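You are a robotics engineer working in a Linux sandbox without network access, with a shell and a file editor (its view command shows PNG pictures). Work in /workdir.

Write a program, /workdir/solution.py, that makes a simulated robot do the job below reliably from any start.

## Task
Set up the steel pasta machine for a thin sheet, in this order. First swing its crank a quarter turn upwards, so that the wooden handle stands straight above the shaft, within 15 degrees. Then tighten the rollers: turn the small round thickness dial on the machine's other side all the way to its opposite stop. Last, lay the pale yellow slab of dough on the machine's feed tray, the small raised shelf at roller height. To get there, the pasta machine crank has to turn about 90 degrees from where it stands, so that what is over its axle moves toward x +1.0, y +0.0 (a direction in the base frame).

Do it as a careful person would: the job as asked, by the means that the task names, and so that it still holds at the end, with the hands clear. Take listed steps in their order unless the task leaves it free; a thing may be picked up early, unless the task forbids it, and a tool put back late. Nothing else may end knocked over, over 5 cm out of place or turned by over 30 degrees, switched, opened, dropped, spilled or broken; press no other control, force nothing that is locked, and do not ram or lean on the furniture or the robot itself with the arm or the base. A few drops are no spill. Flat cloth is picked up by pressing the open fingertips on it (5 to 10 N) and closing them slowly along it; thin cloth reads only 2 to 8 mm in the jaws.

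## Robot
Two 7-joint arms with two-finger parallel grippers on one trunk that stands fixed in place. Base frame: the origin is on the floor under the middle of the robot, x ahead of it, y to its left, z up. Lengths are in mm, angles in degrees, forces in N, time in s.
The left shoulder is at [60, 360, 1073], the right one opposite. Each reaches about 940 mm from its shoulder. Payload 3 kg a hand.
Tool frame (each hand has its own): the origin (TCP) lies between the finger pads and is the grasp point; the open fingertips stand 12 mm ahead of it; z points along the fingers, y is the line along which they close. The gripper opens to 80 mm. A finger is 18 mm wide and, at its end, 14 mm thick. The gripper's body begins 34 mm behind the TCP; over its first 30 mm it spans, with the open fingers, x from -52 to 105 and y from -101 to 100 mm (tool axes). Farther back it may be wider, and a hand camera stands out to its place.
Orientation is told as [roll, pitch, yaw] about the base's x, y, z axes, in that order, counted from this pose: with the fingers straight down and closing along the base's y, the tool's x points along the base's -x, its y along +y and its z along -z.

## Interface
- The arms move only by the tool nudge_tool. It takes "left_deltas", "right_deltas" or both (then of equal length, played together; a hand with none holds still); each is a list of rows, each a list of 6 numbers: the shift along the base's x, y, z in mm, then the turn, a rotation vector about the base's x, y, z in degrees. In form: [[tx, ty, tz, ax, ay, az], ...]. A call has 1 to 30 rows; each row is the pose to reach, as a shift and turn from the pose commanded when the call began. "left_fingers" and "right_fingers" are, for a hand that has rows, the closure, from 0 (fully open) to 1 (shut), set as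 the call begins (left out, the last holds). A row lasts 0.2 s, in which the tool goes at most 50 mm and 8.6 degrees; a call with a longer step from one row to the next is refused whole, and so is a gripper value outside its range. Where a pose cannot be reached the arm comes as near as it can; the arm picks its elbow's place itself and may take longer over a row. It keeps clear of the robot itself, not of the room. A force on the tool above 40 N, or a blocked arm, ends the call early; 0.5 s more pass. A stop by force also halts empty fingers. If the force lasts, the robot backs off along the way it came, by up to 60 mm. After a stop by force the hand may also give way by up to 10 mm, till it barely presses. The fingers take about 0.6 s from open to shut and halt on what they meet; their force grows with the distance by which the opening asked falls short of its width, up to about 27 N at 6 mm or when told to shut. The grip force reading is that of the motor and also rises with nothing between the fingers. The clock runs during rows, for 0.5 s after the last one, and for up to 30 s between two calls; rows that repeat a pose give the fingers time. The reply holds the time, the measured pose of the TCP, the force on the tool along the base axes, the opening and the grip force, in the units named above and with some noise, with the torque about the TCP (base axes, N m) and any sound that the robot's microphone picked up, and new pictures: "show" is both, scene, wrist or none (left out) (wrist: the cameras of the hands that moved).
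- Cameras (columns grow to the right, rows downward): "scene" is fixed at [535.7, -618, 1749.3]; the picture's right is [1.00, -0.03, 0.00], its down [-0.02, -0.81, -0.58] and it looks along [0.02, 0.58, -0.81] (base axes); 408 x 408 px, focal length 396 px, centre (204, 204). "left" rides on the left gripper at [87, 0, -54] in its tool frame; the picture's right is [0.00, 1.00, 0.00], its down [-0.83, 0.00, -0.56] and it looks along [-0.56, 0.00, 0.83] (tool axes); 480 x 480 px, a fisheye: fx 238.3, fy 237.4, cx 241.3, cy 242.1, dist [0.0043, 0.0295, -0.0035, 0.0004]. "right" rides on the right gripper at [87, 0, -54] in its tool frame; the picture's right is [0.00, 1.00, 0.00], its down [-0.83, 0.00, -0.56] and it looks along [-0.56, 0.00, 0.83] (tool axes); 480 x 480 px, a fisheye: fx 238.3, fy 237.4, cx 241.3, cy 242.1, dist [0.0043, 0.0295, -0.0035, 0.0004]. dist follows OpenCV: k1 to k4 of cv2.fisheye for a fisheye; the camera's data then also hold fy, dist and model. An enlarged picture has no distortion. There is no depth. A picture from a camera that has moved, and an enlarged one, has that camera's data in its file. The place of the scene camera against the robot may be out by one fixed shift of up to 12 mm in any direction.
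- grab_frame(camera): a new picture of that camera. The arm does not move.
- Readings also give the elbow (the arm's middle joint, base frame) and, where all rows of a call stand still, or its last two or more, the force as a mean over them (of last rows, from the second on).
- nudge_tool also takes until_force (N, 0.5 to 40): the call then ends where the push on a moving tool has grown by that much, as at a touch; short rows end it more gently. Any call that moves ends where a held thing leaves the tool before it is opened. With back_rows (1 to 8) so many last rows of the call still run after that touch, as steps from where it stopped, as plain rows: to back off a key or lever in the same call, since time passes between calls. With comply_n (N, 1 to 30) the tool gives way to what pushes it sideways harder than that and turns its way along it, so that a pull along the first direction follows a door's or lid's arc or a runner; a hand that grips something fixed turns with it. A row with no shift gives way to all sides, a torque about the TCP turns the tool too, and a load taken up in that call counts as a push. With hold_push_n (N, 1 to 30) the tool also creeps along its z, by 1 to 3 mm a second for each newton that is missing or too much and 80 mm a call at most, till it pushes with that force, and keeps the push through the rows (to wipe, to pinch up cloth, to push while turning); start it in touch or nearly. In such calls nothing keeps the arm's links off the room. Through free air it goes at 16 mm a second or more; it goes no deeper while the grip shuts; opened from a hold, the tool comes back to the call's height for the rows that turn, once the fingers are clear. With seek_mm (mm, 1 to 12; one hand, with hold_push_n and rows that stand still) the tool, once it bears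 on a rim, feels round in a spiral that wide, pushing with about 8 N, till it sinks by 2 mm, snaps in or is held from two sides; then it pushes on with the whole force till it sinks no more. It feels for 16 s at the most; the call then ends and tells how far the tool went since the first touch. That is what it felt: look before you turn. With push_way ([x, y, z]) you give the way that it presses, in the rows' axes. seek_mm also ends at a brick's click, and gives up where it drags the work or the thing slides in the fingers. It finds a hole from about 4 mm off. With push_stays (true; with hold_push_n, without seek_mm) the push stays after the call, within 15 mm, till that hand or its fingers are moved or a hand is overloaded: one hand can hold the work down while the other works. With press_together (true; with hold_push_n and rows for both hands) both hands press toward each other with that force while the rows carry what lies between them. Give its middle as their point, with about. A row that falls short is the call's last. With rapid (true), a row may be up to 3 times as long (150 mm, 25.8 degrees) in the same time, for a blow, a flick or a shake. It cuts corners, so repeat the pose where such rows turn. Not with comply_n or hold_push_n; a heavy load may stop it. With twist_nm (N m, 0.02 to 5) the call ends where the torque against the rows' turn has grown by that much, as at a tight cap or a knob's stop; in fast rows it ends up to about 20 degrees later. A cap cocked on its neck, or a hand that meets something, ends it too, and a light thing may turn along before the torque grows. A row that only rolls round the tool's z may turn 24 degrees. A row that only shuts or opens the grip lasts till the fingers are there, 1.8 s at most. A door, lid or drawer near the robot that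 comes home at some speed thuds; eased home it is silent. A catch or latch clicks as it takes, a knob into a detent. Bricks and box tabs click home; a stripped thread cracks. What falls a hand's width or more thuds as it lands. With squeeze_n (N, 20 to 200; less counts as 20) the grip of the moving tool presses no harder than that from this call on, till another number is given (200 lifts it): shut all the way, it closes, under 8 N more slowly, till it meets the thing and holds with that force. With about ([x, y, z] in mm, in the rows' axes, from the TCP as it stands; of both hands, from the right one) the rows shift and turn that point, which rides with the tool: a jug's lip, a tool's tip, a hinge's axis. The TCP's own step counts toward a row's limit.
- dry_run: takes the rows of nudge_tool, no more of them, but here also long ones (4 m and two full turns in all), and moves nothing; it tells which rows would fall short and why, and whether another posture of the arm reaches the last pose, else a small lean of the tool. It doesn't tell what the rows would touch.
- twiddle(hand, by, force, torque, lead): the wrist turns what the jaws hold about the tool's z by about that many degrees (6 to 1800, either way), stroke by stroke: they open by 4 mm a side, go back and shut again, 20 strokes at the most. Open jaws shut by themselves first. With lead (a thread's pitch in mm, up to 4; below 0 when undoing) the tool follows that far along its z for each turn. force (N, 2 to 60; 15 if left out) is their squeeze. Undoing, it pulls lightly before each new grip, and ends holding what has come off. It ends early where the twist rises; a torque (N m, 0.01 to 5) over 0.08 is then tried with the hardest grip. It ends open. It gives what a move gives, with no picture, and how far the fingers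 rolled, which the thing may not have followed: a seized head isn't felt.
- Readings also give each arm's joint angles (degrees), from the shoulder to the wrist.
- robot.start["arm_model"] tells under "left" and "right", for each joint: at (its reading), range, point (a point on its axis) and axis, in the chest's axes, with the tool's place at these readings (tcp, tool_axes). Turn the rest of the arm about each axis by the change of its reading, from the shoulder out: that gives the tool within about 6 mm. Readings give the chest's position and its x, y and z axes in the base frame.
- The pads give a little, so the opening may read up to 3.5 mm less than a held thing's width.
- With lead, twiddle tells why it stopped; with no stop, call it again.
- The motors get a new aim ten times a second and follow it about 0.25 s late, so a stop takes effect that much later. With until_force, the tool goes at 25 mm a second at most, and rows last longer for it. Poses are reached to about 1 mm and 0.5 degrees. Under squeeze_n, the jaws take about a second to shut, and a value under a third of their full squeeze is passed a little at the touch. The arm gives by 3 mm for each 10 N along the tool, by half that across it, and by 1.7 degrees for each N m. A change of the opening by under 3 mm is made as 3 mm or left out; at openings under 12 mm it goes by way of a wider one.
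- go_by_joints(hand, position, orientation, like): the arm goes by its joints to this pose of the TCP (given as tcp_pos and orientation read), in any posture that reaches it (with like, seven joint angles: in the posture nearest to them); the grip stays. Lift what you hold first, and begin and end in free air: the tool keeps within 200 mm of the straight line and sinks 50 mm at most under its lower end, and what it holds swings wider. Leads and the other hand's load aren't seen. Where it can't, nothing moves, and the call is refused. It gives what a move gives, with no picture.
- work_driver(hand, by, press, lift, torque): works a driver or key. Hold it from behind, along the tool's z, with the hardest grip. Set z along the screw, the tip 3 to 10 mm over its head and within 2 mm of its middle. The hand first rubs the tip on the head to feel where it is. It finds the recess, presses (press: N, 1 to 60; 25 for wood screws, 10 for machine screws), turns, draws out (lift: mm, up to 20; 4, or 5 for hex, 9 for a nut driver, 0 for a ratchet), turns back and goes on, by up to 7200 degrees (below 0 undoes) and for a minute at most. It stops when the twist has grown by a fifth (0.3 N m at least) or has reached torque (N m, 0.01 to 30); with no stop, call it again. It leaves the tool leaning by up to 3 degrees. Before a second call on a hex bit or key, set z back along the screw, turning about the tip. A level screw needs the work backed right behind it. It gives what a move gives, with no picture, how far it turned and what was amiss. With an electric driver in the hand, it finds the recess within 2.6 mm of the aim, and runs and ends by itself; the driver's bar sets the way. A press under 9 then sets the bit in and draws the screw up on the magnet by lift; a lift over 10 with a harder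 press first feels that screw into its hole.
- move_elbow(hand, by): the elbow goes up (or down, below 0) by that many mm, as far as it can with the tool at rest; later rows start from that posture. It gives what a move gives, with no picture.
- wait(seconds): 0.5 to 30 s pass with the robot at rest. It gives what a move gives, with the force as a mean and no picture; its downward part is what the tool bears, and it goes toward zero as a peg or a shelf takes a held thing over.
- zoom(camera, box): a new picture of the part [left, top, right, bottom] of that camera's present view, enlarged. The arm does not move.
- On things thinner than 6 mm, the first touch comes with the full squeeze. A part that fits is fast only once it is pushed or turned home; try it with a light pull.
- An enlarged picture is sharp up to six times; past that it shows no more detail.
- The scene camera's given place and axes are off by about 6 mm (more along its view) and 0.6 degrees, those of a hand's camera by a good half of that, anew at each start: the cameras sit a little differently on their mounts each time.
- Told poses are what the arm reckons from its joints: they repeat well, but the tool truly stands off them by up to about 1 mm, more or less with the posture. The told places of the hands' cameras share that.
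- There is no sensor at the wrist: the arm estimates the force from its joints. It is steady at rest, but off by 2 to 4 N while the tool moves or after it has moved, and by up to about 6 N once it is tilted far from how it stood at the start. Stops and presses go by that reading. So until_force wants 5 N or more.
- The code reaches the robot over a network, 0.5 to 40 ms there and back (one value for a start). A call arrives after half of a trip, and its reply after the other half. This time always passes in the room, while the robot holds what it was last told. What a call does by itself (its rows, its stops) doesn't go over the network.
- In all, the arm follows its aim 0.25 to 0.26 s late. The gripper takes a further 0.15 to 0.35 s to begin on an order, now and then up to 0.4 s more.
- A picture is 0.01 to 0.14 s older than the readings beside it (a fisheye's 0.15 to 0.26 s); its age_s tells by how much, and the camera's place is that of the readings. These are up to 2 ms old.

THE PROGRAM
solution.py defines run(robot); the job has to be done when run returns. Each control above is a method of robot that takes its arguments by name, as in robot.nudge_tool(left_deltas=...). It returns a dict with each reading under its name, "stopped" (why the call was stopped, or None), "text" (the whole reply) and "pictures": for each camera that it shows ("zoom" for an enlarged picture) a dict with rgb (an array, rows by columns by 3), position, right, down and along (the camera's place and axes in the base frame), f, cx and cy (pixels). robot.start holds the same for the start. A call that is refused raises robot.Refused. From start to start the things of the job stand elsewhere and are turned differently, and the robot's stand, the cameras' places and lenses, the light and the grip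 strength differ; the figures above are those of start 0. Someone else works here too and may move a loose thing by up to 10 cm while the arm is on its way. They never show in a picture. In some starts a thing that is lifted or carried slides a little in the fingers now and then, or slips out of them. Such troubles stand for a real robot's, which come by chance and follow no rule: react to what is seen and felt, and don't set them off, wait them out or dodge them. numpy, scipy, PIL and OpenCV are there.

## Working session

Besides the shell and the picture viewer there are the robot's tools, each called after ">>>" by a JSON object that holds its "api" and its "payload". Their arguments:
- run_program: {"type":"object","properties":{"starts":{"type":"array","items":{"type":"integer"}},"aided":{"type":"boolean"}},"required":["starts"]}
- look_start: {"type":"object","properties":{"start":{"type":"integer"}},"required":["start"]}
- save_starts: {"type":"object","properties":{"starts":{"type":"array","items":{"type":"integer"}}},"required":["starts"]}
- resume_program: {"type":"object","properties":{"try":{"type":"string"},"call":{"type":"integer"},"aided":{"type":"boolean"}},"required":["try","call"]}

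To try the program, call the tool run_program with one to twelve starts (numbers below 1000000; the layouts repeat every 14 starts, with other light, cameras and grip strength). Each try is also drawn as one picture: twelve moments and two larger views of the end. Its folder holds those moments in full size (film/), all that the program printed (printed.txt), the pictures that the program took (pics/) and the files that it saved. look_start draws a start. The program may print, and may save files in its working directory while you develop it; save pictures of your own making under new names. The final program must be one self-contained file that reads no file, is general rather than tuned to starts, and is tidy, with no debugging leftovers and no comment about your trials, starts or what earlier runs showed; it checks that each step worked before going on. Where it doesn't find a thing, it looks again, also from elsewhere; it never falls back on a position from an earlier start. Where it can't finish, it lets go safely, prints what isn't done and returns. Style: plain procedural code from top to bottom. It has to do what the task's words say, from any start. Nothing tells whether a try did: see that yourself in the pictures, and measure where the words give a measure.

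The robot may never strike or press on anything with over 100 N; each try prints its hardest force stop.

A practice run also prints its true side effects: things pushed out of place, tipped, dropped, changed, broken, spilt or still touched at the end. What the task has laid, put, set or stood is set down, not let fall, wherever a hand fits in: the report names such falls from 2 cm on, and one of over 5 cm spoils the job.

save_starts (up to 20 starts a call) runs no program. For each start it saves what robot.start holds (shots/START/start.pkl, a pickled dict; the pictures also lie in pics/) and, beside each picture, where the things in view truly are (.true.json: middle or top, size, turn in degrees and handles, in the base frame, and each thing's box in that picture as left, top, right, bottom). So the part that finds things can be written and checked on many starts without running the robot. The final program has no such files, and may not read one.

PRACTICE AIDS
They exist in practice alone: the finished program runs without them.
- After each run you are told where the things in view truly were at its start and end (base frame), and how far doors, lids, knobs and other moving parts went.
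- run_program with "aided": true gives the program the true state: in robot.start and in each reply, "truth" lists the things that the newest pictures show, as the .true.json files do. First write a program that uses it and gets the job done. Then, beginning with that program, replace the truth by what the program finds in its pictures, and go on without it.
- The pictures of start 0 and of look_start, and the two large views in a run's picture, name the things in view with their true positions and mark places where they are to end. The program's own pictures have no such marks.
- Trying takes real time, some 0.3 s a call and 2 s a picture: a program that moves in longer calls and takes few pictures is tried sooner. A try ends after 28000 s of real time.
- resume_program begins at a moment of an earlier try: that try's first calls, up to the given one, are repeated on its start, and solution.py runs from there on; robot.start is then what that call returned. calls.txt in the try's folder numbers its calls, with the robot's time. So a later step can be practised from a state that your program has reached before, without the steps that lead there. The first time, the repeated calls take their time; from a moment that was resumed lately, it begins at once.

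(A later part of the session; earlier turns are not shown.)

```bash
cd /workdir && ls && cat build.py && wc -l src/* && cat src/d4_dough.py
```

```text
build.py
data.py
dev.py
exp1.py
mont.py
pics
runs
shots
solution.py
src
src_bak1
start0
v
import sys,re
parts=['a_head','a2_model','b_move','c_plan','d1_see','d2_fit','d3_parts','d4_dough','d5_measure','e_steps']
s=''.join(open(f'/workdir/src/{p}.py').read() for p in parts)
if 'final' in sys.argv:
    s=''.join(l for l in s.splitlines(True) if not re.match(r'\s*(LOG\(|SAVE\(|global DBG)',l))
else: s+=open('/workdir/src/z_log.py').read()
compile(s,'s','exec'); open('/workdir/solution.py','w').write(s); print(len(s.splitlines()),'lines')
   48 src/a2_model.py
   61 src/a_head.py
   64 src/b_move.py
  217 src/c_plan.py
  106 src/d1_see.py
   69 src/d2_fit.py
   46 src/d3_parts.py
   68 src/d4_dough.py
   85 src/d5_measure.py
  223 src/e_steps.py
   14 src/z_fault.py
   36 src/z_log.py
 1037 total


# ---------------------------------------------------------------- finding the dough

def yellowness(picture):
    """How much more yellow than wood, steel and white things each pixel is."""
    yellow = cv2.GaussianBlur(picture["log"] @ np.float32([-1.5, 2.5, -1]), (0, 0), 1)
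    return yellow - np.median(yellow[100:300, 100:380])


def yellow_spots(picture, grid):
    """On a level grid with 3 mm steps, how much each point looks like the middle of the dough (up to 1)."""
    pixels, seen = project(picture, grid)
    yellow = sample(yellowness(picture), pixels)
    yellow = np.clip(yellow / 0.12, -0.3, 1.3) * (seen & (yellow < 0.6))
    radius = np.linalg.norm(level_grid([0, 0, 0], 66, 3), axis=2)
    core, ring = radius < 28, abs(radius - 62) < 2
    around = cv2.dilate(cv2.GaussianBlur(yellow, (0, 0), 4), ring.astype(np.uint8))
    return (cv2.filter2D(yellow, -1, core / core.sum()) - np.maximum(around, 0)) * seen


def outline_scores(picture, yellow, poses, scale):
    """For poses of the dough, how well its outline runs along an edge with the more yellow side within (up to 1)."""
    turns = Rotation.from_euler("z", poses[:, 3:], degrees=True).as_matrix()
    layers = project(picture, np.einsum("nij,lkj->nlki", turns, DOUGH_SHAPE) + poses[:, None, None, :3])[0]
    normals = (np.roll(layers[:, 1], 1, 1) - np.roll(layers[:, 1], -1, 1))[..., ::-1] * [1, -1]
    normals /= np.linalg.norm(normals, axis=2, keepdims=True) + 1e-9
    outermost = (layers * normals[:, None]).sum(3, keepdims=True).argmax(1, keepdims=True)
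    offsets = np.array([-7, -3.5, -1.5, -0.5, 0.5, 1.5, 3.5, 7]) / scale
    beside = np.take_along_axis(layers, outermost, 1)[:, 0, :, None] + normals[:, :, None] * offsets[:, None]
    step = sample(yellow, beside) @ [0.5, 0.5, 0, 0, 0, 0, -0.5, -0.5]
    edge = np.abs(np.diff(sample(picture["log"], beside[:, :, 2:6]), axis=2)).mean(3).max(2)
    return (np.tanh(step / 0.07) + edge / (edge + 0.05)).mean(1) / 2


def fit_outline(picture, guess, least):
    """The dough ([x, y, floor, heading of its length]) close to a guess, or None if it scores less than least."""
    sight = guess[:3] + [0, 0, 12] - picture["position"]
    scale = np.linalg.norm(sight) / picture["f"]
    spread = np.array([[6, 0, 0, 0], [0, 6, 0, 0], [*(8 * sight / sight[2]), 0], [0, 0, 0, 15]])
    yellow = cv2.GaussianBlur(yellowness(picture), (0, 0), 1.2 / scale)
    random = np.random.default_rng(0)
    poses = np.array([[*guess[:3], heading] for heading in range(0, 360, 9)])
    for count, size in ((100, 1), (40, 0.4), (20, 0.2), (12, 0.1)):
        poses = np.repeat(poses, count, 0) + size * random.normal(size=(40 * count, 4)) @ spread
        scores = outline_scores(picture, yellow, poses, scale) - 0.01 * np.abs(poses[:, 2] - guess[2]) / 8
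        poses = poses[np.argsort(-scores)[:40]]
    global DBG; DBG=(DBG[0], scores.max())
    return poses[0] if scores.max() > least else None


def fit_dough(picture, guess, reach):
    """The dough within reach of a guess, or None if it does not show there."""
    grid = level_grid(guess[:3] + [0, 0, 12], reach + 66, 3)
    spots = np.where(np.linalg.norm(grid[..., :2] - guess[:2], axis=2) <= reach, yellow_spots(picture, grid), 0)
    spot = grid[np.unravel_index(spots.argmax(), spots.shape)]
    global DBG; DBG=(spots.max(), 0)
    return fit_outline(picture, spot - [0, 0, 12], 0.42) if spots.max() > 0.17 else None


def search_dough(pictures, machine):
    """The place on the counter or on the machine where the pictures agree best on something like the dough."""
    found = []
    for middle, half in (([-20, -140, 6], 480), ([20, 0, 132], 150)):
        grid = level_grid(to_base(machine, middle) + [0, 0, 12], half, 3)
        spots = sum(np.clip(yellow_spots(picture, grid), 0, 1) for picture in pictures)
        found.append((spots.max(), *grid[np.unravel_index(spots.argmax(), spots.shape)]))
    return np.r_[np.subtract(max(found)[1:], [0, 0, 12]), machine[3]]
```

```bash
cd /workdir && cat src/e_steps.py
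```

```text
# ---------------------------------------------------------------- the three steps

def come_in(world, plan):
    """Bring the planned hand to where it is ready to grip; returns the pictures taken on the way."""
    hand, way, pictures = plan["hand"], plan["route"][:5], []
    for k, pose in enumerate(way):
        world["way out"] = hand, way[max(k - 1, 0)::-1]
        move(world, hand, pose)
        if k in (1, 2, 3):
            pictures.append(follow_machine(world, hand))
    set_opening(world, hand, REGRIP_OPENING)
    return pictures


def turn_part(world, plan, place, angle, stroke, width, squeeze):
    """Grip a turning part (place gives its grip point for an angle), turn with it by stroke, and let go."""
    hand = plan["hand"]
    first = plan["first"] + max(-stroke, 0)
    arc = [side_grip(world["machine"], place(angle + part), plan, first + part)
           for part in np.linspace(0, stroke, int(abs(stroke) / 3) + 2)]
    move(world, hand, backed(arc[0], 70))
    try:
        move(world, hand, arc[0], step=10, until_force=15)
        if abs(set_opening(world, hand, 0, squeeze_n=squeeze) - width) > 5:
            raise Failed("the fingers did not close on the part")
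        LOG(world, "gripped")
        nudge(world, hand, [np.concatenate(difference(arc[0], pose)) for pose in arc[1:]])
        LOG(world, "turned")
    finally:
        set_opening(world, hand, REGRIP_OPENING)
        free = tool_pose(world, hand)[0], arc[0][1]
        move(world, hand, free, backed(free, 70), step=15)


def raise_crank(world):
    """Swing the crank upright in strokes, gripping its handle from the side."""
    plan = plan_crank(world, world["machine"], world["crank"])
    LOG(world, plan)
    pictures = come_in(world, plan) + [follow_machine(world, plan["hand"])]
    angle = measure_crank(world, pictures)
    for _ in range(8):
        if angle is None:
            raise Failed("the crank's handle does not show")
        world["crank"] = angle
        if abs(90 - angle) < 6:
            return
        stroke = np.clip(90 - angle, -plan["sweep"], plan["sweep"])
        turn_part(world, plan, handle_place, angle, stroke, HANDLE_WIDTH, 20)
        angle = measure_crank(world, [follow_machine(world, plan["hand"], 1.5)], angle + stroke)
    raise Failed("the handle does not come upright")


def tighten_dial(world):
    """Turn the dial in strokes until its mark points up and no longer follows the fingers."""
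    plan = plan_dial(world, world["machine"])
    LOG(world, plan)
    come_in(world, plan)
    angle = measure_dial(world, plan)
    for _ in range(14):
        stroke = np.clip(195 - angle, 15, plan["sweep"])
        turn_part(world, plan, lambda _: DIAL_GRIP, angle, stroke, DIAL_WIDTH, 200)
        before, angle = angle, measure_dial(world, plan)
        if angle > 172 and angle - before < stroke - 8:
            return
    raise Failed("the dial does not come to its stop")


def straddle_dough(world, plan, dough):
    """Follow the dough down, also if it is moved, until it lies between the open fingers.

    The fingertips end on what the dough lies on, so that the pads will reach below its rounded rim.
    """
    hand, heights = plan["hand"], [110, 45, 0]
    move(world, hand, *plan["route"][:3])
    for _ in range(14):
        seen = see_dough(world, hand, dough, 130 if heights else 25)
        if seen is None and heights:
            raise Failed("the dough is not where it was seen")
        along, across, _ = (99, 99, 99) if seen is None else np.abs(to_machine(dough, seen[:3]))
        if not heights:
            if along < 25 and across < 7:
                return
            heights = [110, 45, 0]
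        else:
            dough = seen
            if heights == [0] and max(along / 2, across) > 5:
                heights = [45, 0]
        heading = plan["heading"] + wrap(2 * (dough[3] + plan["skew"] - plan["heading"])) / 2
        if abs(heading - plan["heading"]) < 6:
            heading = plan["heading"]
        place, axes = top_grip(dough, dough[2], heading, plan["lean"])
        if np.linalg.norm(place[:2] - plan["route"][3][0][:2]) > 12 or heading != plan["heading"]:
            rest = carry_route(world["machine"], (place, axes), plan["route"][-3], plan["lane"])
            route = [(place + [0, 0, 45], axes), (place, axes), *rest]
            if route_costs(world, hand, world["machine"], 90, [route])[0] > 150:
                raise Failed("the dough has been moved and needs another grip")
        height = heights.pop(0)
        if height:
            move(world, hand, at_height(dough, tool_pose(world, hand), 55), (place + [0, 0, height], axes), step=20)
        else:
            move(world, hand, (place + [0, 0, 9], axes), step=4, until_force=8)
            nudge(world, hand, line([0, 0, -1, 0, 0, 0], [0, 0, -19, 0, 0, 0], 19), until_force=8)
            LOG(world, "touch", round(tool_pose(world, hand)[0][2] - place[2], 1))
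    raise Failed("the dough does not lie still")


def close_on_dough(world, hand):
    """Close the fingers softly, and wait until they have come to rest."""
    widths = [set_opening(world, hand, DOUGH_OPENING, squeeze_n=20)]
    for _ in range(12):
        nudge(world, hand, np.zeros((2, 6)))
        widths.append(world["reading"][hand + "_gripper_width"])
        if len(widths) > 3 and np.ptp(widths[-3:]) < 1:
            break
    LOG(world, "dough gripped", widths)


def holds_dough(world, hand):
    """Whether the hand's camera shows the dough between the fingers."""
    held = np.r_[tool_pose(world, hand)[0] - [0, 0, 17], 0]
    dough = see_dough(world, hand, held, 25)
    return dough is not None and dough[2] > held[2] - 16


def carry_dough(world, plan):
    """Grip the dough softly, carry it to its goal and lower it there; on any trouble, go back the same way."""
    hand = plan["hand"]
    close_on_dough(world, hand)
    goal = to_base(world["machine"], plan["goal"])
    lay = top_grip(goal, goal[2], plan["end"], plan["lean"])
    passed = [tool_pose(world, hand)]
    try:
        for pose in carry_route(world["machine"], passed[0], lay, plan["lane"]):
            move(world, hand, pose, step=20)
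            passed.append(pose)
            if not holds_dough(world, hand):
                raise Failed("the dough is not in the fingers")
    except Failed:
        move(world, hand, *passed[:0:-1], step=20)
        if holds_dough(world, hand):
            move(world, hand, passed[0], step=10)
        raise
    descent = np.concatenate(difference(passed[-1], lay))
    nudge(world, hand, line(descent / 12, descent, 12), until_force=10)
    LOG(world, "dough gripped", "laid")


def move_dough(world, plan, dough):
    """Carry out a plan for the dough; the hand ends open, above where it stopped."""
    hand = plan["hand"]
    LOG(world, plan)
    try:
        straddle_dough(world, plan, dough)
        carry_dough(world, plan)
    finally:
        place, axes = at_height(world["machine"], tool_pose(world, hand), 220)
        middle = (plan["heading"] + plan["end"]) / 2
        heading = middle + wrap(np.degrees(np.arctan2(-axes[0, 1], axes[1, 1])) - middle)
        world["way out"] = hand, [halfway_out(hand, place, heading), (PARK[hand], DOWN)]
        set_opening(world, hand, 80)
        move(world, hand, (place, axes), step=20)


def on_tray(world, dough):
    """Whether the dough was found, and near the middle of the feed tray."""
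    return dough is not None and (np.abs(to_machine(world["machine"], dough[:3]) - TRAY) < [18, 28, 14]).all()


def lay_dough(world):
    """Move the dough to the tray, by way of a handier place if need be, and see that it lies there."""
    dough = find_dough(world)
    if on_tray(world, dough):
        return
    try:
        plan = plan_dough(world, world["machine"], dough, TRAY, TRAY_ANGLES)
    except Failed:
        move_dough(world, plan_dough(world, world["machine"], dough, HANDY_PLACE, {0: 0, -15: 5}), dough)
        withdraw(world)
        dough = find_dough(world)
        plan = plan_dough(world, world["machine"], dough, TRAY, TRAY_ANGLES)
    move_dough(world, plan, dough)
    follow_machine(world, plan["hand"])
    if not on_tray(world, see_dough(world, plan["hand"], np.r_[to_base(world["machine"], TRAY), 0], 60)):
        raise Failed("the dough does not lie on the tray")


def check_crank(world):
    """See that the crank still stands upright, and set it again if not."""
    plan = plan_look(world, world["machine"], to_base(world["machine"], [-60, -90, 0]))
    world["way out"] = plan["hand"], plan["route"][:1]
    move(world, plan["hand"], *plan["route"])
    angle = measure_crank(world, [follow_machine(world, plan["hand"])], 90)
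    withdraw(world)
    if angle is None or abs(90 - angle) > 10:
        raise_crank(world)


def run(robot):
    """Do the steps in their order, each with a few tries."""
    start = robot.start
    world = {"robot": robot, "arms": start["arm_model"], "reading": start, "crank": 0.0, "lost": True}
    world["first pictures"] = [prepare(start["pictures"][camera], camera, start.get(camera + "_gripper_width"))
                               for camera in CAMERAS]
    steps = [("swing the crank upright", raise_crank, 4), ("turn the dial to its stop", tighten_dial, 4),
             ("lay the dough on the tray", lay_dough, 7), ("see that the crank still stands", check_crank, 2)]
    for k, (name, step, tries) in enumerate(steps):
        for _ in range(tries):
            try:
                try:
                    if world.pop("lost", False):
                        find_machine(world)
                    step(world)
                    break
                finally:
                    withdraw(world)
            except (Failed, robot.Refused) as trouble:
                print(f"Could not {name} this time: {trouble}")
        else:
            print("Not done:", "; ".join(name for name, _, _ in steps[k:]))
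            break
    SAVE(world)
```

```bash
cd /workdir && cat src/d5_measure.py src/a_head.py src/b_move.py src/z_fault.py src/z_log.py; cat /tmp/e.py; cat /tmp/l.sh; cat data.py
```

```text
# ---------------------------------------------------------------- looking and measuring

def find_machine(world):
    """Find the machine roughly from afar; the hands end parked."""
    pictures = world.pop("first pictures", [])
    for shift in ([0, 0, 0], [120, 0, 20]):
        for hand in HANDS:
            park(world, hand, shift)
        pictures += [look(world, camera) for camera in CAMERAS]
        _, machine, lead = search_machine(pictures, [600, 0, np.median(COUNTER_HEIGHTS)], 900)
        if lead > 1.3:
            break
    for hand in HANDS:
        park(world, hand)
    results = [search_machine(pictures, [*machine[:2], floor], 340) for floor in COUNTER_HEIGHTS]
    world["machine"] = max(results, key=lambda result: result[0])[1]
    world["state"] = np.r_[world["machine"], np.zeros(12)]
    world["covariance"] = np.diag(np.r_[9, 9, 5, 1.5, [2, 2, 4, 0.3, 0.3, 0.3] * 2] ** 2)
    LOG(world, "found", np.round(world["machine"]), round(lead, 2), [round(r[0]) for r in results])


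def follow_machine(world, hand, slide=0.0):
    """Take and return a picture, and refine by it the machine's pose, which may have slid or been pushed."""
    picture = look(world, hand)
    doubts = [np.diag(np.r_[mm, mm, 0, mm / 4, [0] * 12] ** 2) for mm in (slide, 12)]
    slid, pushed = (fit_machine(picture, world["state"], world["covariance"] + doubt) for doubt in doubts)
    state, covariance, quality = pushed if pushed[2] > slid[2] + 0.05 else slid
    LOG(world, "fit", np.round(state[:4], 1), round(slid[2], 2), round(pushed[2], 2))
    if quality < 0.13:
        world["lost"] = True
        raise Failed("the machine is not where it was seen")
    world.update(machine=state[:4], state=state, covariance=covariance)
    return picture


def measure_crank(world, pictures, expected=None):
    """The crank's angle, or None if the pictures do not show its handle."""
    angles = np.arange(-100, 200, 1.0)
    views = [remounted(picture, world["state"]) for picture in pictures]
    scores = np.mean([handle_scores(view, world["machine"], angles) for view in views], 0)
    bias = 0 if expected is None else 0.15 * np.exp(-0.5 * ((angles - expected) / 8) ** 2)
    best = (scores + bias).argmax()
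    LOG(world, "crank", angles[best], round(scores[best], 2))
    return angles[best] if scores[best] > 0.3 else None


def measure_dial(world, plan):
    """The angle of the dial's mark, seen from before the dial."""
    hand = plan["hand"]
    for swing, distance in ((0, 70), (12, 45), (24, 85)):
        if swing:
            move(world, hand, backed(side_grip(world["machine"], DIAL_GRIP, plan, plan["first"] + swing), distance))
        picture = follow_machine(world, hand, 1.5)
        angle = mark_angle(remounted(picture, world["state"]), world["machine"])
        LOG(world, "dial", angle and round(angle))
        if angle is not None:
            return angle
    raise Failed("the dial's mark does not show")


def see_dough(world, hand, guess, reach):
    """The dough within reach of a guess, from a new picture of the hand's camera, or None."""
    return fit_dough(remounted(look(world, hand), world["state"]), guess, reach)


def find_dough(world):
    """Find the dough from afar and confirm it from above, from several places if need be; the hands end parked."""
    machine = world["machine"]
    pictures = [remounted(look(world, camera), world["state"]) for camera in CAMERAS]
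    places = to_base(machine, [[0, 0, 0], [-60, -330, 0], [-60, 250, 0]])
    for place in [search_dough(pictures, machine), *places]:
        try:
            plan = plan_look(world, machine, place)
        except Failed:
            continue
        move(world, plan["hand"], *plan["route"])
        pictures.append(remounted(look(world, plan["hand"]), world["state"]))
        park(world, plan["hand"])
        dough = fit_dough(pictures[-1], search_dough(pictures, machine), 40)
        LOG(world, "dough found", np.round(place), dough if dough is None else np.round(dough, 1), np.round(DBG, 2))
        if dough is not None:
            return dough
    raise Failed("the dough does not show")
"""Set up the pasta machine: crank upright, thickness dial to its other stop, dough on the feed tray.

Places on the machine are given in its own frame, in mm: the origin lies on the counter under the
gap between the rollers, u points toward the feed tray, v toward the dial and z up.
"""
import itertools

import cv2
import numpy as np
from scipy import ndimage
from scipy.spatial.transform import Rotation

HANDS = ("left", "right")
CAMERAS = ("scene", *HANDS)
DOWN = np.diag([-1.0, 1.0, -1.0])                 # tool axes at orientation [0, 0, 0]
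PARK = {"left": np.array([370.0, 300.0, 1240.0]), "right": np.array([370.0, -320.0, 1240.0])}
COUNTER_HEIGHTS = (760, 800, 840, 880, 920, 960, 1000)

CRANK_SHAFT = np.array([-13.0, -148.0, 100.0])    # on the shaft's line, beside the middle of the handle
CRANK_RADIUS = 70.0
HANDLE_WIDTH = 22.0
DIAL_FACE = np.array([13.0, 115.5, 100.0])
DIAL_GRIP = np.array([13.0, 117.0, 100.0])
DIAL_WIDTH = 34.0
TRAY = np.array([48.5, 0.0, 132.0])
TRAY_ANGLES = {angle: 32 * np.cos(np.radians(angle)) ** 2 for angle in range(-90, 91, 15)}    # best across the tray
HANDY_PLACE = np.array([-105.0, -230.0, 0.0])     # where the dough is regripped if one grip cannot do it
REGRIP_OPENING = 52.0                             # clear of the handle and of the dial
DOUGH_OPENING = 55.0                              # holds the dough without denting it


class Failed(Exception):
    """A step cannot be finished."""


# ---------------------------------------------------------------- geometry

def rot(axis, degrees):
    return Rotation.from_euler(axis, degrees, degrees=True).as_matrix()


def wrap(degrees):
    return (degrees + 180.0) % 360.0 - 180.0


def line(a, b, count):
    return np.linspace(np.array(a, float), np.array(b, float), count)


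def to_base(machine, points):
    """Points of the machine's frame in the base frame; machine is [x, y, z, yaw]."""
    return np.asarray(points, float) @ rot("z", machine[3]).T + machine[:3]


def to_machine(machine, points):
    return (np.asarray(points, float) - machine[:3]) @ rot("z", machine[3])


def handle_place(angle):
    """Middle of the wooden handle; the crank's angle is 0 toward the robot and 90 upright."""
    return CRANK_SHAFT + rot("y", angle) @ [-CRANK_RADIUS, 0.0, 0.0]


# ---------------------------------------------------------------- moving

def tool_pose(world, hand):
    """The hand's pose: the place of its TCP and its axes as columns."""
    reading = world["reading"]
    turn = Rotation.from_euler("xyz", reading[hand + "_orientation"], degrees=True).as_matrix()
    return np.array(reading[hand + "_tcp_pos"]), turn @ DOWN


def difference(start, end):
    """Shift and rotation vector (degrees) from one pose to another."""
    return end[0] - start[0], Rotation.from_matrix(end[1] @ start[1].T).as_rotvec(degrees=True)


def nudge(world, hand, rows, **options):
    """Play rows, hold the last one a moment, and return why the call was stopped, if it was."""
    rows = np.vstack([rows, rows[-1]]).tolist()
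    world["reading"] = world["robot"].nudge_tool(**{hand + "_deltas": rows}, **options)
    return world["reading"]["stopped"]


def move(world, hand, *targets, step=35, **options):
    """Go to each pose in a straight line, by at most step mm a row."""
    for target in targets:
        for _ in range(4):
            shift, turn = difference(tool_pose(world, hand), target)
            if np.linalg.norm(shift) < 0.7 and np.linalg.norm(turn) < 0.4:
                break
            count = int(max(np.linalg.norm(shift) / step, np.linalg.norm(turn) / 6)) + 1
            rows = np.outer(np.arange(1, count + 1)[:28] / count, np.r_[shift, turn])
            stopped = nudge(world, hand, rows, **options)
            if stopped:
                raise Failed(stopped)
            shift, turn = difference(tool_pose(world, hand), target)
            if np.linalg.norm(shift) < 3 and np.linalg.norm(turn) < 2:
                break
        else:
            raise Failed(f"the {hand} hand does not get to its pose")


def set_opening(world, hand, opening, **options):
    """Open or close the fingers of a hand at rest; returns the width that they reach."""
    nudge(world, hand, np.zeros((5, 6)), **{hand + "_fingers": max(1 - opening / 80, 0)}, **options)
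    return world["reading"][hand + "_gripper_width"]


def park(world, hand, shift=0):
    """Raise the hand and bring it to its resting place, or that shift away from it."""
    place, axes = tool_pose(world, hand)
    move(world, hand, (np.r_[place[:2], max(place[2], PARK[hand][2] - 90)], axes), (PARK[hand] + shift, DOWN))


def withdraw(world):
    """Let go, and take the working hand out the way it came, or else straight up."""
    hand, way_out = world.pop("way out", (None, []))
    if hand:
        set_opening(world, hand, max(REGRIP_OPENING, world["reading"][hand + "_gripper_width"]))
        try:
            move(world, hand, *way_out)
        except Failed:
            park(world, hand)
        set_opening(world, hand, 80)

import sys
FAULTS=FFF   # machine y -> (waypoint, fraction)
_move=move; COUNT=[0]
def move(world,hand,*targets,**o):
    if sys._getframe(1).f_code.co_name=='carry_dough' and COUNT[0]<99:
        k,f=FAULTS[min(FAULTS,key=lambda y:abs(y-world['machine'][1]))]
        if COUNT[0]==k:
            p,a=tool_pose(world,hand)
            _move(world,hand,(p+f*(targets[0][0]-p),a),**o)
            set_opening(world,hand,66); set_opening(world,hand,55); COUNT[0]=99
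            print('DROP',k,f,np.round(to_machine(world['machine'],tool_pose(world,hand)[0])))
        COUNT[0]+=1
    return _move(world,hand,*targets,**o)


import pickle
np.set_printoptions(suppress=True)
LOGS=[]; LINES=[]; DBG=(0,0); TRUTH={}
def LOG(world, what, *more):
    r=world["reading"]
    if isinstance(what,dict): what='plan '+' '.join(str(v if isinstance(v,str) else round(v)) for k,v in what.items() if k not in('route','goal'))
    T=''
    if TRUTH:
        t=TRUTH['pasta machine feed tray']; yaw=t['yaw']+90
        if what in('fit','found'): T=np.round(np.r_[np.array(t['top'])-rot('z',yaw)@[47,0,132],yaw],1)
        if what=='crank': T=TRUTH['pasta machine crank']['now']-90
        if what=='dial': T=180-TRUTH['pasta machine thickness dial']['now']
        if what.startswith('dough'): d=TRUTH['slab of pasta dough']; T=(d['centre'],d['yaw'],d['tilt'])
    if what in('gripped','turned','touch','dough gripped'):
        h=min(HANDS,key=lambda h:r[h+'_tcp_pos'][2]); T=T,(r[h+'_ft_force'],r[h+'_wrist_torque'],r[h+'_gripper_width'],r[h+'_grip_force'],r.get('stopped'))
    LINES.append(' '.join(str(x) for x in (r['t'],what,*more,'#',T)))
    LOGS.append((what,{k:v for k,v in r.items() if k not in('pictures','arm_model')}))
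    open('log.txt','w').write('\n'.join(LINES)+'\n')
def SAVE(world):
    pickle.dump(LOGS,open('log.pkl','wb'))
def look(world,camera):
    r=world['robot'].grab_frame(camera=camera)
    if 'truth' in r:
        if not TRUTH: TRUTH.update({t['name']:t for t in world['robot'].start['truth']})
        TRUTH.update({t['name']:t for t in r['truth']})
    p=r['pictures'][camera]
    LOGS.append(('pic',{'camera':camera,'state':world.get('state'),'pic':{k:v for k,v in p.items() if k!='rgb'},'T':dict(TRUTH),'seen':[t['name'] for t in r.get('truth',[])],'reading':{k:v for k,v in world['reading'].items() if k not in('pictures','arm_model','truth')}}))
    return prepare(p, camera, world["reading"].get(camera + "_gripper_width"))

_see_dough=see_dough
def see_dough(world,hand,guess,reach):
    dough=_see_dough(world,hand,guess,reach)
    LOG(world, "dough", dough if dough is None else np.round(dough, 1), np.round(DBG, 2))
    return dough
import sys,os; sys.path.insert(0,'/workdir'); sys.path.insert(0,'/tmp')
os.environ['OMP_NUM_THREADS']='1'
from data import *
import devsol as S, multiprocessing as mp
L0=None
def job(name):
    try: R=run(name)
    except Exception as e: return []
    states=[r['state'] for t,r in pickle.load(open(f'runs/{name}/log.pkl','rb')) if t=='pic']
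    out=[]
    for k,(p,st) in enumerate(zip(R,states)):
        h=p['camera']
        if h=='scene' or st is None or p['truth']['dough'] is None: continue
        tcp=np.array(p['reading'][h+'_tcp_pos']); d=p['truth']['dough']
        if tcp[2]>1170: continue
        held=np.r_[tcp-[0,0,14],0]; off=d[:3]-[0,0,8]-held[:3]
        pos=np.linalg.norm(off[:2])<20 and abs(off[2])<12
        if not pos and np.linalg.norm(off)>200 and k%2: continue
        v=S.remounted(S.prepare(p,h,p['reading'][h+'_gripper_width']),st)
        f=S.fit_outline(v,held,-9)
        out.append((name[-8:],p['reading']['t'],pos,S.DBG[1],np.round(off),np.round(f[:3]-held[:3])))
    return out
names=[os.path.basename(d) for d in sorted(glob.glob('runs/01[59]_*')+glob.glob('runs/02[89]_*'))]
with mp.Pool(os.cpu_count()) as P: O=sum(P.map(job,names),[])
pickle.dump(O,open('/tmp/O.pkl','wb'))
pos=sorted([o for o in O if o[2]],key=lambda o:o[3]); neg=sorted([o for o in O if not o[2]],key=lambda o:-o[3])
print(len(pos),len(neg))
for o in pos[:6]: print('P',*o[:2],round(o[3],2),*o[4:])
print('pos fit z range',np.percentile([o[5][2] for o in pos],[0,2,50,100]),'xy max',max(np.linalg.norm(o[5][:2]) for o in pos))
near=[o for o in neg if o[5][2]>-19]
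for o in near[:10]: print('N',*o[:2],round(o[3],2),*o[4:])
for o in neg[:4]: print('N all',*o[:2],round(o[3],2),*o[4:])
awk '/dough found/{f=1} f' /workdir/runs/$1/log.txt | grep -v " fit " | sed -E 's/\.0([],) ])/\1/g; s/ +/ /g; s/dough //; s/, \(\[[^]]*\], \[[^]]*\],/ w/; s/"stopped.*/STOP/' | cut -c1-${2:-120}
import pickle,glob,json,numpy as np
from dev import *
from scipy.spatial.transform import Rotation
def rz(a): return Rotation.from_euler('z',a,degrees=True).as_matrix()
def truth(T):
    t=T['pasta machine feed tray']; yaw=t['yaw']+90
    d=T.get('slab of pasta dough'); 
    return dict(machine=np.r_[np.array(t['top'])-rz(yaw)@[47,0,132],yaw],crank=T['pasta machine crank']['now']-90 if 'pasta machine crank' in T else 0,
      dial=180-T['pasta machine thickness dial']['now'] if 'pasta machine thickness dial' in T else 0,dough=d and np.r_[d['centre'],d['yaw'],d['tilt']])
def start(s):
    st=pickle.load(open(f'shots/{s}/start.pkl','rb')); T={}
    for c in ('scene','left','right'):
        T.update({t['name']:t for t in json.load(open(f'shots/{s}/pics/000_{c}.true.json'))['things']})
    return st,truth(T)
def run(name):
    L=[r for t,r in pickle.load(open(f'runs/{name}/log.pkl','rb')) if t=='pic']
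    F=[f for f in sorted(glob.glob(f'runs/{name}/pics/*.png')) if '/000_' not in f]
    assert len(L)==len(F),(len(L),len(F))
    out=[]
    for r,f in zip(L,F):
        p=dict(r['pic']); p['rgb']=np.array(Image.open(f).convert('RGB')); p.update(camera=r['camera'],truth=truth(r['T']),reading=r['reading'],file=f,seen=r['seen']); out.append(p)
    return out
```

```bash
cd /workdir && cat src/c_plan.py src/d1_see.py; ls runs | tail -40
```

```text
# ---------------------------------------------------------------- planning

def arm_frames(model, joints):
    """Joint points, joint axes, TCP and tool axes (chest frame) for rows of joint angles."""
    turn = np.tile(np.eye(3), (len(joints), 1, 1))
    shift = np.zeros((len(joints), 3))
    points, axes = [], []
    for i, (point, axis) in enumerate(zip(model["point"], model["axis"])):
        points.append(turn @ point + shift)
        axes.append(turn @ axis)
        step = Rotation.from_rotvec(axes[-1] * (joints[:, i:i + 1] - model["at"][i]), degrees=True).as_matrix()
        shift = np.einsum("nij,nj->ni", step, shift - points[-1]) + points[-1]
        turn = step @ turn
    return np.stack(points, 1), np.stack(axes, 1), turn @ model["tcp"] + shift, turn @ np.transpose(model["tool_axes"])


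def track(model, joints, places, axes):
    """Move rows of joint angles toward their tool poses by damped least squares."""
    low, high = np.transpose(model["range"])
    for _ in range(3):
        points, joint_axes, tcp, tool = arm_frames(model, joints)
        error = np.hstack([(places - tcp) / 300, Rotation.from_matrix(axes @ tool.transpose(0, 2, 1)).as_rotvec()])
        jacobian = np.concatenate([np.cross(joint_axes, tcp[:, None] - points) / 300, joint_axes], 2)
        normal = jacobian.transpose(0, 2, 1) @ jacobian + 1e-3 * np.eye(6)
        step = np.degrees(jacobian @ np.linalg.solve(normal, error[..., None]))[..., 0]
        joints = np.clip(joints + np.clip(step, -15, 15), low, high)
    return joints, points, 300 * np.linalg.norm(error, axis=1)


def machine_corners(crank):
    """Points along those edges of the machine that the hand could meet."""
    edges = [line(handle_place(crank) + [0, -22, 11], handle_place(crank) + [0, 26, 11], 3)]
    for side in (-1, 1):
        edges += [line([-48, 97 * side, 136], [48, 97 * side, 136], 5),
                  line([9, 75 * side, 144], [90, 75 * side, 144], 4)]
        edges += [line([u, 97 * side, 20], [u, 97 * side, 110], 4) for u in (-48, 48)]
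    edges += [line([u, -75, 132], [u, 75, 132], 4) for u in (-48, 9, 90)]
    return np.vstack(edges)


def clearance(machine, corners, tcp, tool, joint_points):
    """Room in mm between the arm and the machine or counter, and to where walls and tall things may be."""
    local = np.einsum("nki,nij->nkj", to_base(machine, corners)[None] - tcp[:, None], tool)
    room, leeway = [], []
    for low, high in (([-52, -101, -130], [45, 101, -34]), ([45, -25, -110], [105, 25, -34])):
        room.append(np.maximum(low - local, local - high).max(2).min(1))
    body = [[x, y, z] for x in (-52, 45) for y in (-101, 101) for z in (-34, -110)] + [[105, 0, -38], [105, 0, -80]]
    body = to_machine(machine, np.einsum("nij,kj->nki", tool, body) + tcp[:, None])
    elbow, wrist, tail = joint_points[:, 3], joint_points[:, 5], tcp - 250 * tool[:, :, 2]
    links = to_machine(machine, np.stack([elbow, (elbow + wrist) / 2, wrist, tail, tcp - 150 * tool[:, :, 2]], 1))
    room.append(np.linalg.norm(links[:, :, None] - corners, axis=3).min((1, 2)) - 75)
    wall = max(410, to_machine(machine, joint_points[0, 0])[1] + 150)
    for points, radius, floor in ((body, 0, 12), (links, 55, 45)):
        u, v, z = points.transpose(2, 0, 1)
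        room.append((z - np.maximum(floor, np.where(v > 110, 28, 0))).min(1) - radius)
        leeway += [(wall - v).min(1) - radius,
                   np.linalg.norm(np.maximum([wall - 105 - v, 388 - z, -160 - u], 0), axis=0).min(1) - radius,
                   np.maximum(190 - u, z - 215).min(1) - radius]
    return np.min(room, 0), np.min(leeway, 0)


def route_costs(world, hand, machine, crank, routes):
    """For routes (equally long lists of tool poses): 0 if the arm follows with ease, 1000 or more if it cannot."""
    model, reading = world["arms"][hand], world["reading"]
    chest = np.array(reading["chest position"])
    low, high = np.transpose(model["range"])
    corners = machine_corners(crank)
    places = np.array([[pose[0] for pose in [tool_pose(world, hand)] + route] for route in routes])
    axes = np.array([[pose[1] for pose in [tool_pose(world, hand)] + route] for route in routes])
    joints = np.tile(reading[hand + "_joint angles"], (len(routes), 1))
    costs = np.zeros(len(routes))
    for k in range(places.shape[1] - 1):
        shift = places[:, k + 1] - places[:, k]
        turn = Rotation.from_matrix(axes[:, k + 1] @ axes[:, k].transpose(0, 2, 1)).as_rotvec()
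        count = int(max(np.linalg.norm(shift, axis=1).max() / 60, np.linalg.norm(turn, axis=1).max() / 0.25)) + 1
        for part in np.arange(1, count + 1) / count:
            tcp = places[:, k] + part * shift
            tool = Rotation.from_rotvec(part * turn).as_matrix() @ axes[:, k]
            joints, points, miss = track(model, joints, tcp - chest, tool)
            limit = np.minimum(joints - low, high - joints).min(1)
            slack = 719 - np.linalg.norm(points[:, 5] - points[:, 0], axis=1)
            room, leeway = clearance(machine, corners, tcp, tool, points + chest) if k else (99, 99)
            costs = np.maximum(costs, 1000 * ((miss > 6) | (room < 0)) + 4 * np.maximum(8 - room, 0)
                               + 2 * np.maximum(10 - leeway, 0) + 3 * np.maximum(18 - limit, 0)
                               + 2 * np.maximum(22 - slack, 0))
    return costs


def best_plan(world, machine, crank, plans, what):
    """The plan (a dict with hand, route and cost) that is best once reach and room are counted."""
    best, least = None, 300
    plans = sorted(plans, key=lambda plan: plan["cost"])
    for first, hand in itertools.product(range(0, len(plans), 600), HANDS):
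        batch = [plan for plan in plans[first:first + 600] if plan["hand"] == hand and plan["cost"] < least]
        if batch:
            costs = route_costs(world, hand, machine, crank, [plan["route"] for plan in batch])
            costs += [plan["cost"] for plan in batch]
            if costs.min() < least:
                best, least = batch[costs.argmin()], costs.min()
    if best is None:
        raise Failed(f"no arm can get at {what}")
    return best


def backed(pose, distance):
    """The pose drawn back along the fingers."""
    return pose[0] - distance * pose[1][:, 2], pose[1]


def at_height(machine, pose, height):
    """The pose raised to at least this height over the counter."""
    return np.r_[pose[0][:2], max(pose[0][2], machine[2] + height)], pose[1]


def halfway_out(hand, place, heading):
    """The pose midway between the parked hand and a place where it is turned to this heading."""
    return (PARK[hand] + place) / 2, rot("z", heading / 2) @ DOWN


def side_grip(machine, point, plan, swing):
    """Tool pose at a point on the machine's side: leaning outward, and swung about the rollers' direction."""
    axes = rot("z", machine[3]) @ rot("y", swing) @ rot("x", plan["lean"]) @ rot("z", plan["spin"]) @ DOWN
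    return to_base(machine, point), axes


def way_in(machine, hand, plan, grip):
    """Poses from the parked hand to one that looks at the machine from above, then on to a grip on its side."""
    side = -np.sign(plan["lean"])
    facing = rot("z", machine[3])
    above = to_base(machine, [-130, 50 * side, 280]), facing @ DOWN
    halfway = to_base(machine, [-90, 60 * side, 260]), facing @ rot("z", plan["spin"] / 2) @ DOWN
    ready = backed(grip, 70)
    leaning = to_base(machine, [to_machine(machine, ready[0])[0] - 15, 80 * side, 192]), ready[1]
    return [(PARK[hand], DOWN), above, halfway, leaning, ready]


def plan_crank(world, machine, angle):
    """Plan strokes at the crank's handle: the hand swings by sweep degrees, beginning at the swing first."""
    plans = []
    for hand, lean, first, sweep, spin in itertools.product(
            HANDS, (10, 25, 40), (-50, -40, -25, -10), (46, 31), (90, -90, -270)):
        plan = {"hand": hand, "lean": lean, "spin": spin, "first": first, "sweep": sweep}
        grips = [side_grip(machine, handle_place(a), plan, swing) for a, swing in (
            (angle, first), (angle + sweep, first + sweep), (90 - sweep, first), (90, first + sweep), (90, first))]
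        plan["route"] = way_in(machine, hand, plan, grips[0]) + grips + [backed(grips[-1], 70)]
        plan["cost"] = (0.2 * abs(lean - 25) + 0.1 * abs(first + 30) + 0.5 * (46 - sweep)
                        + 25 * (spin == -90) + 10 * (spin == -270))
        plans.append(plan)
    return best_plan(world, machine, -90, plans, "the crank")


def plan_dial(world, machine):
    """Plan strokes at the dial, as for the crank."""
    plans = []
    for hand, lean, first, sweep, spin in itertools.product(
            HANDS, (-32, -38, -44, -50, -58), (-45, -35, -25, -15, 0), (62, 47, 37, 27), (-90, 270)):
        plan = {"hand": hand, "lean": lean, "spin": spin, "first": first, "sweep": sweep}
        grips = [side_grip(machine, DIAL_GRIP, plan, swing) for swing in (first, first + sweep, first)]
        plan["route"] = way_in(machine, hand, plan, grips[0]) + grips
        plan["cost"] = 0.3 * abs(lean + 44) + 0.1 * abs(first + sweep / 2) + 0.5 * (62 - sweep) + 10 * (spin == 270)
        plans.append(plan)
    return best_plan(world, machine, 90, plans, "the dial")


def top_grip(place, floor, heading, lean):
    """Tool pose over a place with the fingertips just above a floor, leaning about the line of closing."""
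    tips = 12 * np.cos(np.radians(lean)) + 9 * abs(np.sin(np.radians(lean)))
    return np.r_[place[:2], floor + tips + 1.5], rot("z", heading) @ rot("y", lean) @ DOWN


def carry_route(machine, take, lay, lane):
    """Poses from the dough's place to above its goal: low along a lane before the machine, or with none, over it."""
    u, v, z = to_machine(machine, take[0])
    goal = to_machine(machine, lay[0]) + [0, 0, 30]
    if lane:
        places = [[u, v, z + 35], [lane, (v + goal[1]) / 2, z + 35], [lane, goal[1], z + 35], [lane, *goal[1:]], goal]
    else:
        height = z + 40 if z > 120 else 215
        places = [[u, v, height]] * 4 + [[*goal[:2], height]]
    return [(to_base(machine, place), take[1]) for place in places] + [(to_base(machine, goal), lay[1])]


def plan_dough(world, machine, dough, goal, angles):
    """Plan to take the dough ([x, y, floor, heading of its length]) and to lay it at a goal.

    Angles maps each way in which its length may then lie, counted from the machine's u, to a cost.
    """
    plans = []
    place = to_base(machine, goal)
    lanes = {-112: 0, -135: 8, 0: 60} if dough[2] < machine[2] + 60 else {0: 0}
    for hand, half_turns, skew, lean, laid, lane in itertools.product(
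            HANDS, (-1, 0, 1), (0, -9, 9), (0, -10, -18, 10, 20, 28, 35), angles, lanes):
        heading = wrap(2 * dough[3]) / 2 + 180 * half_turns + skew
        end = heading + wrap(2 * (machine[3] + laid - heading)) / 2
        end += 180 * np.sign(laid) * (abs(laid) == 90 and np.sign(end - heading) != np.sign(laid))
        take, lay = top_grip(dough, dough[2], heading, lean), top_grip(place, place[2], end, lean)
        high = at_height(machine, (take[0] + [0, 0, 110], take[1]), 215)
        clear = at_height(machine, lay, 220)
        route = [(PARK[hand], DOWN), halfway_out(hand, high[0], heading), high, take,
                 *carry_route(machine, take, lay, lane), lay, clear, halfway_out(hand, clear[0], end)]
        cost = (0.2 * abs(lean) + 5 * abs(half_turns) + 2 * abs(skew) + 0.02 * abs(end - heading)
                + angles[laid] + lanes[lane])
        plans.append({"hand": hand, "lean": lean, "heading": heading, "skew": skew, "end": end, "lane": lane,
                      "goal": goal, "route": route, "cost": cost})
    return best_plan(world, machine, 90, plans, "the dough and its goal")


def plan_look(world, machine, place):
    """Plan to bring a hand's camera over a place."""
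    plans = []
    for hand, back in itertools.product(HANDS, (20, 90, 160, 230)):
        pose = to_base(machine, [*to_machine(machine, place[:3])[:2] - [back, 0], 280]), rot("z", machine[3]) @ DOWN
        cost = 0.1 * back + 0.05 * np.linalg.norm(pose[0] - PARK[hand])
        plans.append({"hand": hand, "route": [(PARK[hand], DOWN), pose], "cost": cost})
    return best_plan(world, machine, 90, plans, "a place to look from")


# ---------------------------------------------------------------- pictures

def prepare(picture, camera, opening):
    """Add to a picture its logarithm, that one's slopes, and what is needed to tell where the gripper hides it."""
    log = cv2.GaussianBlur(np.log(picture["rgb"].astype(np.float32) + 14), (0, 0), 0.7)
    slopes = [cv2.Sobel(log, cv2.CV_32F, *order, scale=1 / 8) for order in ((1, 0), (0, 1))]
    axes = np.array([picture["right"], picture["down"], picture["along"]], float)
    return dict(picture, camera=camera, opening=opening, log=log, slopes=slopes, axes=axes)


def look(world, camera):
    """A new picture, prepared."""
    picture = world["robot"].grab_frame(camera=camera)["pictures"][camera]
    return prepare(picture, camera, world["reading"].get(camera + "_gripper_width"))


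def remounted(picture, state):
    """The picture with its camera where the fitted state says that it truly sits on the hand."""
    if picture["camera"] not in HANDS:
        return picture
    error = state[4:].reshape(2, 6)[HANDS.index(picture["camera"])]
    return dict(picture, position=picture["position"] + error[:3] @ picture["axes"],
                axes=Rotation.from_rotvec(error[3:], degrees=True).as_matrix() @ picture["axes"])


def project(picture, points):
    """Pixels of base-frame points, and whether they are in the picture and clear of the camera's own gripper."""
    x, y, z = np.moveaxis((points - picture["position"]) @ picture["axes"].T, -1, 0)
    scale, seen = 1 / np.maximum(z, 1.0), z > 1
    if picture.get("model") == "fisheye":
        radius = np.hypot(x, y) + 1e-9
        angle = np.arctan2(radius, z)
        scale = angle * np.polyval([*picture["dist"][::-1], 1], angle ** 2) / radius
        seen &= (angle < 1.04) & (y < 0.8 * z) & ((y < 0.25 * z) | (np.abs(x) < (picture["opening"] - 8) / 202 * z))
    pixels = np.stack([picture["cx"] + picture["f"] * x * scale,
                       picture["cy"] + picture.get("fy", picture["f"]) * y * scale], -1) - 0.5
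    return pixels, seen & ((pixels > 2) & (pixels < np.array(picture["log"].shape[1::-1]) - 3)).all(-1)


def sample(image, pixels):
    """Values of an image at an array of pixels."""
    flat = pixels.reshape(len(pixels), -1, 2).astype(np.float32)
    values = cv2.remap(image, flat, None, cv2.INTER_LINEAR, borderMode=cv2.BORDER_REPLICATE)
    return values.reshape(pixels.shape[:-1] + image.shape[2:])


def level_grid(middle, half, step):
    """Points of a level square, with x along the rows and y along the columns."""
    x, y = np.meshgrid(*2 * [np.arange(-half, half + step, step)], indexing="ij")
    return np.stack([x, y, 0 * x], -1) + middle


def top_view(picture, grid):
    """The picture's logarithm as seen straight from above on a level grid, and which part of that is in view."""
    pixels, seen = project(picture, grid)
    spread = np.median(np.linalg.norm(np.diff(pixels, axis=0), axis=2)[seen[1:]]) if seen[1:].any() else 0
    log = cv2.GaussianBlur(picture["log"], (0, 0), 0.35 * spread) if spread > 1.5 else picture["log"]
    return sample(log, pixels), ndimage.binary_erosion(seen)


# ---------------------------------------------------------------- finding the machine

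def kernel_of(points, yaw, step):
    """Correlation kernel that sums a top view over points of the machine."""
    kernel = np.zeros((121, 121), np.float32)
    cells = np.rint(points @ rot("z", yaw).T / step).astype(int) + 60
    np.add.at(kernel, (cells[:, 0], cells[:, 1]), 1)
    return cv2.GaussianBlur(kernel, (0, 0), 0.8)


def search_machine(pictures, middle, half):
    """Score and pose of the likeliest machine on a level square, and how many times that beats any other place.

    The machine is known by its level edges and by its smooth base plate.
    """
    step = 4.0
    grid = level_grid(middle, half, step)
    tops = {height: [top_view(picture, grid + [0, 0, height]) for picture in pictures] for height in (8, 134)}
    levels = {height: [(*np.gradient(view, axis=(0, 1)), seen) for view, seen in tops[height]] for height in tops}
    plate = level_grid([-130, 0, 0], 60, 4).reshape(-1, 3) * [1, 1.4, 1]
    smooth = np.zeros(grid.shape[:2], np.float32)
    for view, seen in tops[8]:
        grain = np.abs(view - cv2.GaussianBlur(view, (0, 0), 1.2)).sum(2)
        smooth += seen * (0.5 - grain / (grain + 0.04))
    scores, yaws = [], range(-72, 73, 3)
    for yaw in yaws:
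        cos, sin = np.float32(rot("z", yaw)[:2, 0])
        score = 0.25 * cv2.filter2D(smooth, -1, kernel_of(plate, yaw, step))
        for height, views in levels.items():
            evidence = np.zeros((2, *grid.shape[:2]), np.float32)
            for dx, dy, seen in views:
                slopes = np.abs([cos * dy - sin * dx, cos * dx + sin * dy]) @ np.float32([1, 1, 1])
                strength = np.maximum(slopes - 1.5 * slopes[::-1], 0)
                strength /= strength + 0.25
                evidence += seen * (strength - np.array([cv2.blur(part, (11, 11)) for part in strength]))
            for way in (0, 1):
                edges = [line(a, b, b[way] - a[way]) for a, b in LEVEL_EDGES if a[2] == height]
                score += cv2.filter2D(evidence[way], -1, kernel_of(np.vstack(edges), yaw, step))
        scores.append(score)
    scores = np.array(scores)
    turn, *cell = np.unravel_index(scores.argmax(), scores.shape)
    place = grid[tuple(cell)]
    rival = scores[:, np.linalg.norm(grid - place, axis=2) > 60].max()
    return scores.max(), np.r_[place, yaws[turn]], scores.max() / rival
018_start11
019_start14
019_start15
019_start16
019_start17
019_start18
019_start19
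019_start21
019_start23
020_start100
020_start101
020_start102
020_start103
020_start104
020_start105
020_start106
020_start107
020_start108
020_start109
020_start110
020_start111
021_start109
022_start109
023_start109
024_start109
025_start109
026_start109
027_start109
028_start109
028_start11
028_start20
028_start28
028_start29
028_start3
029_start42
029_start43
029_start44
029_start46
029_start47
029_start49
```

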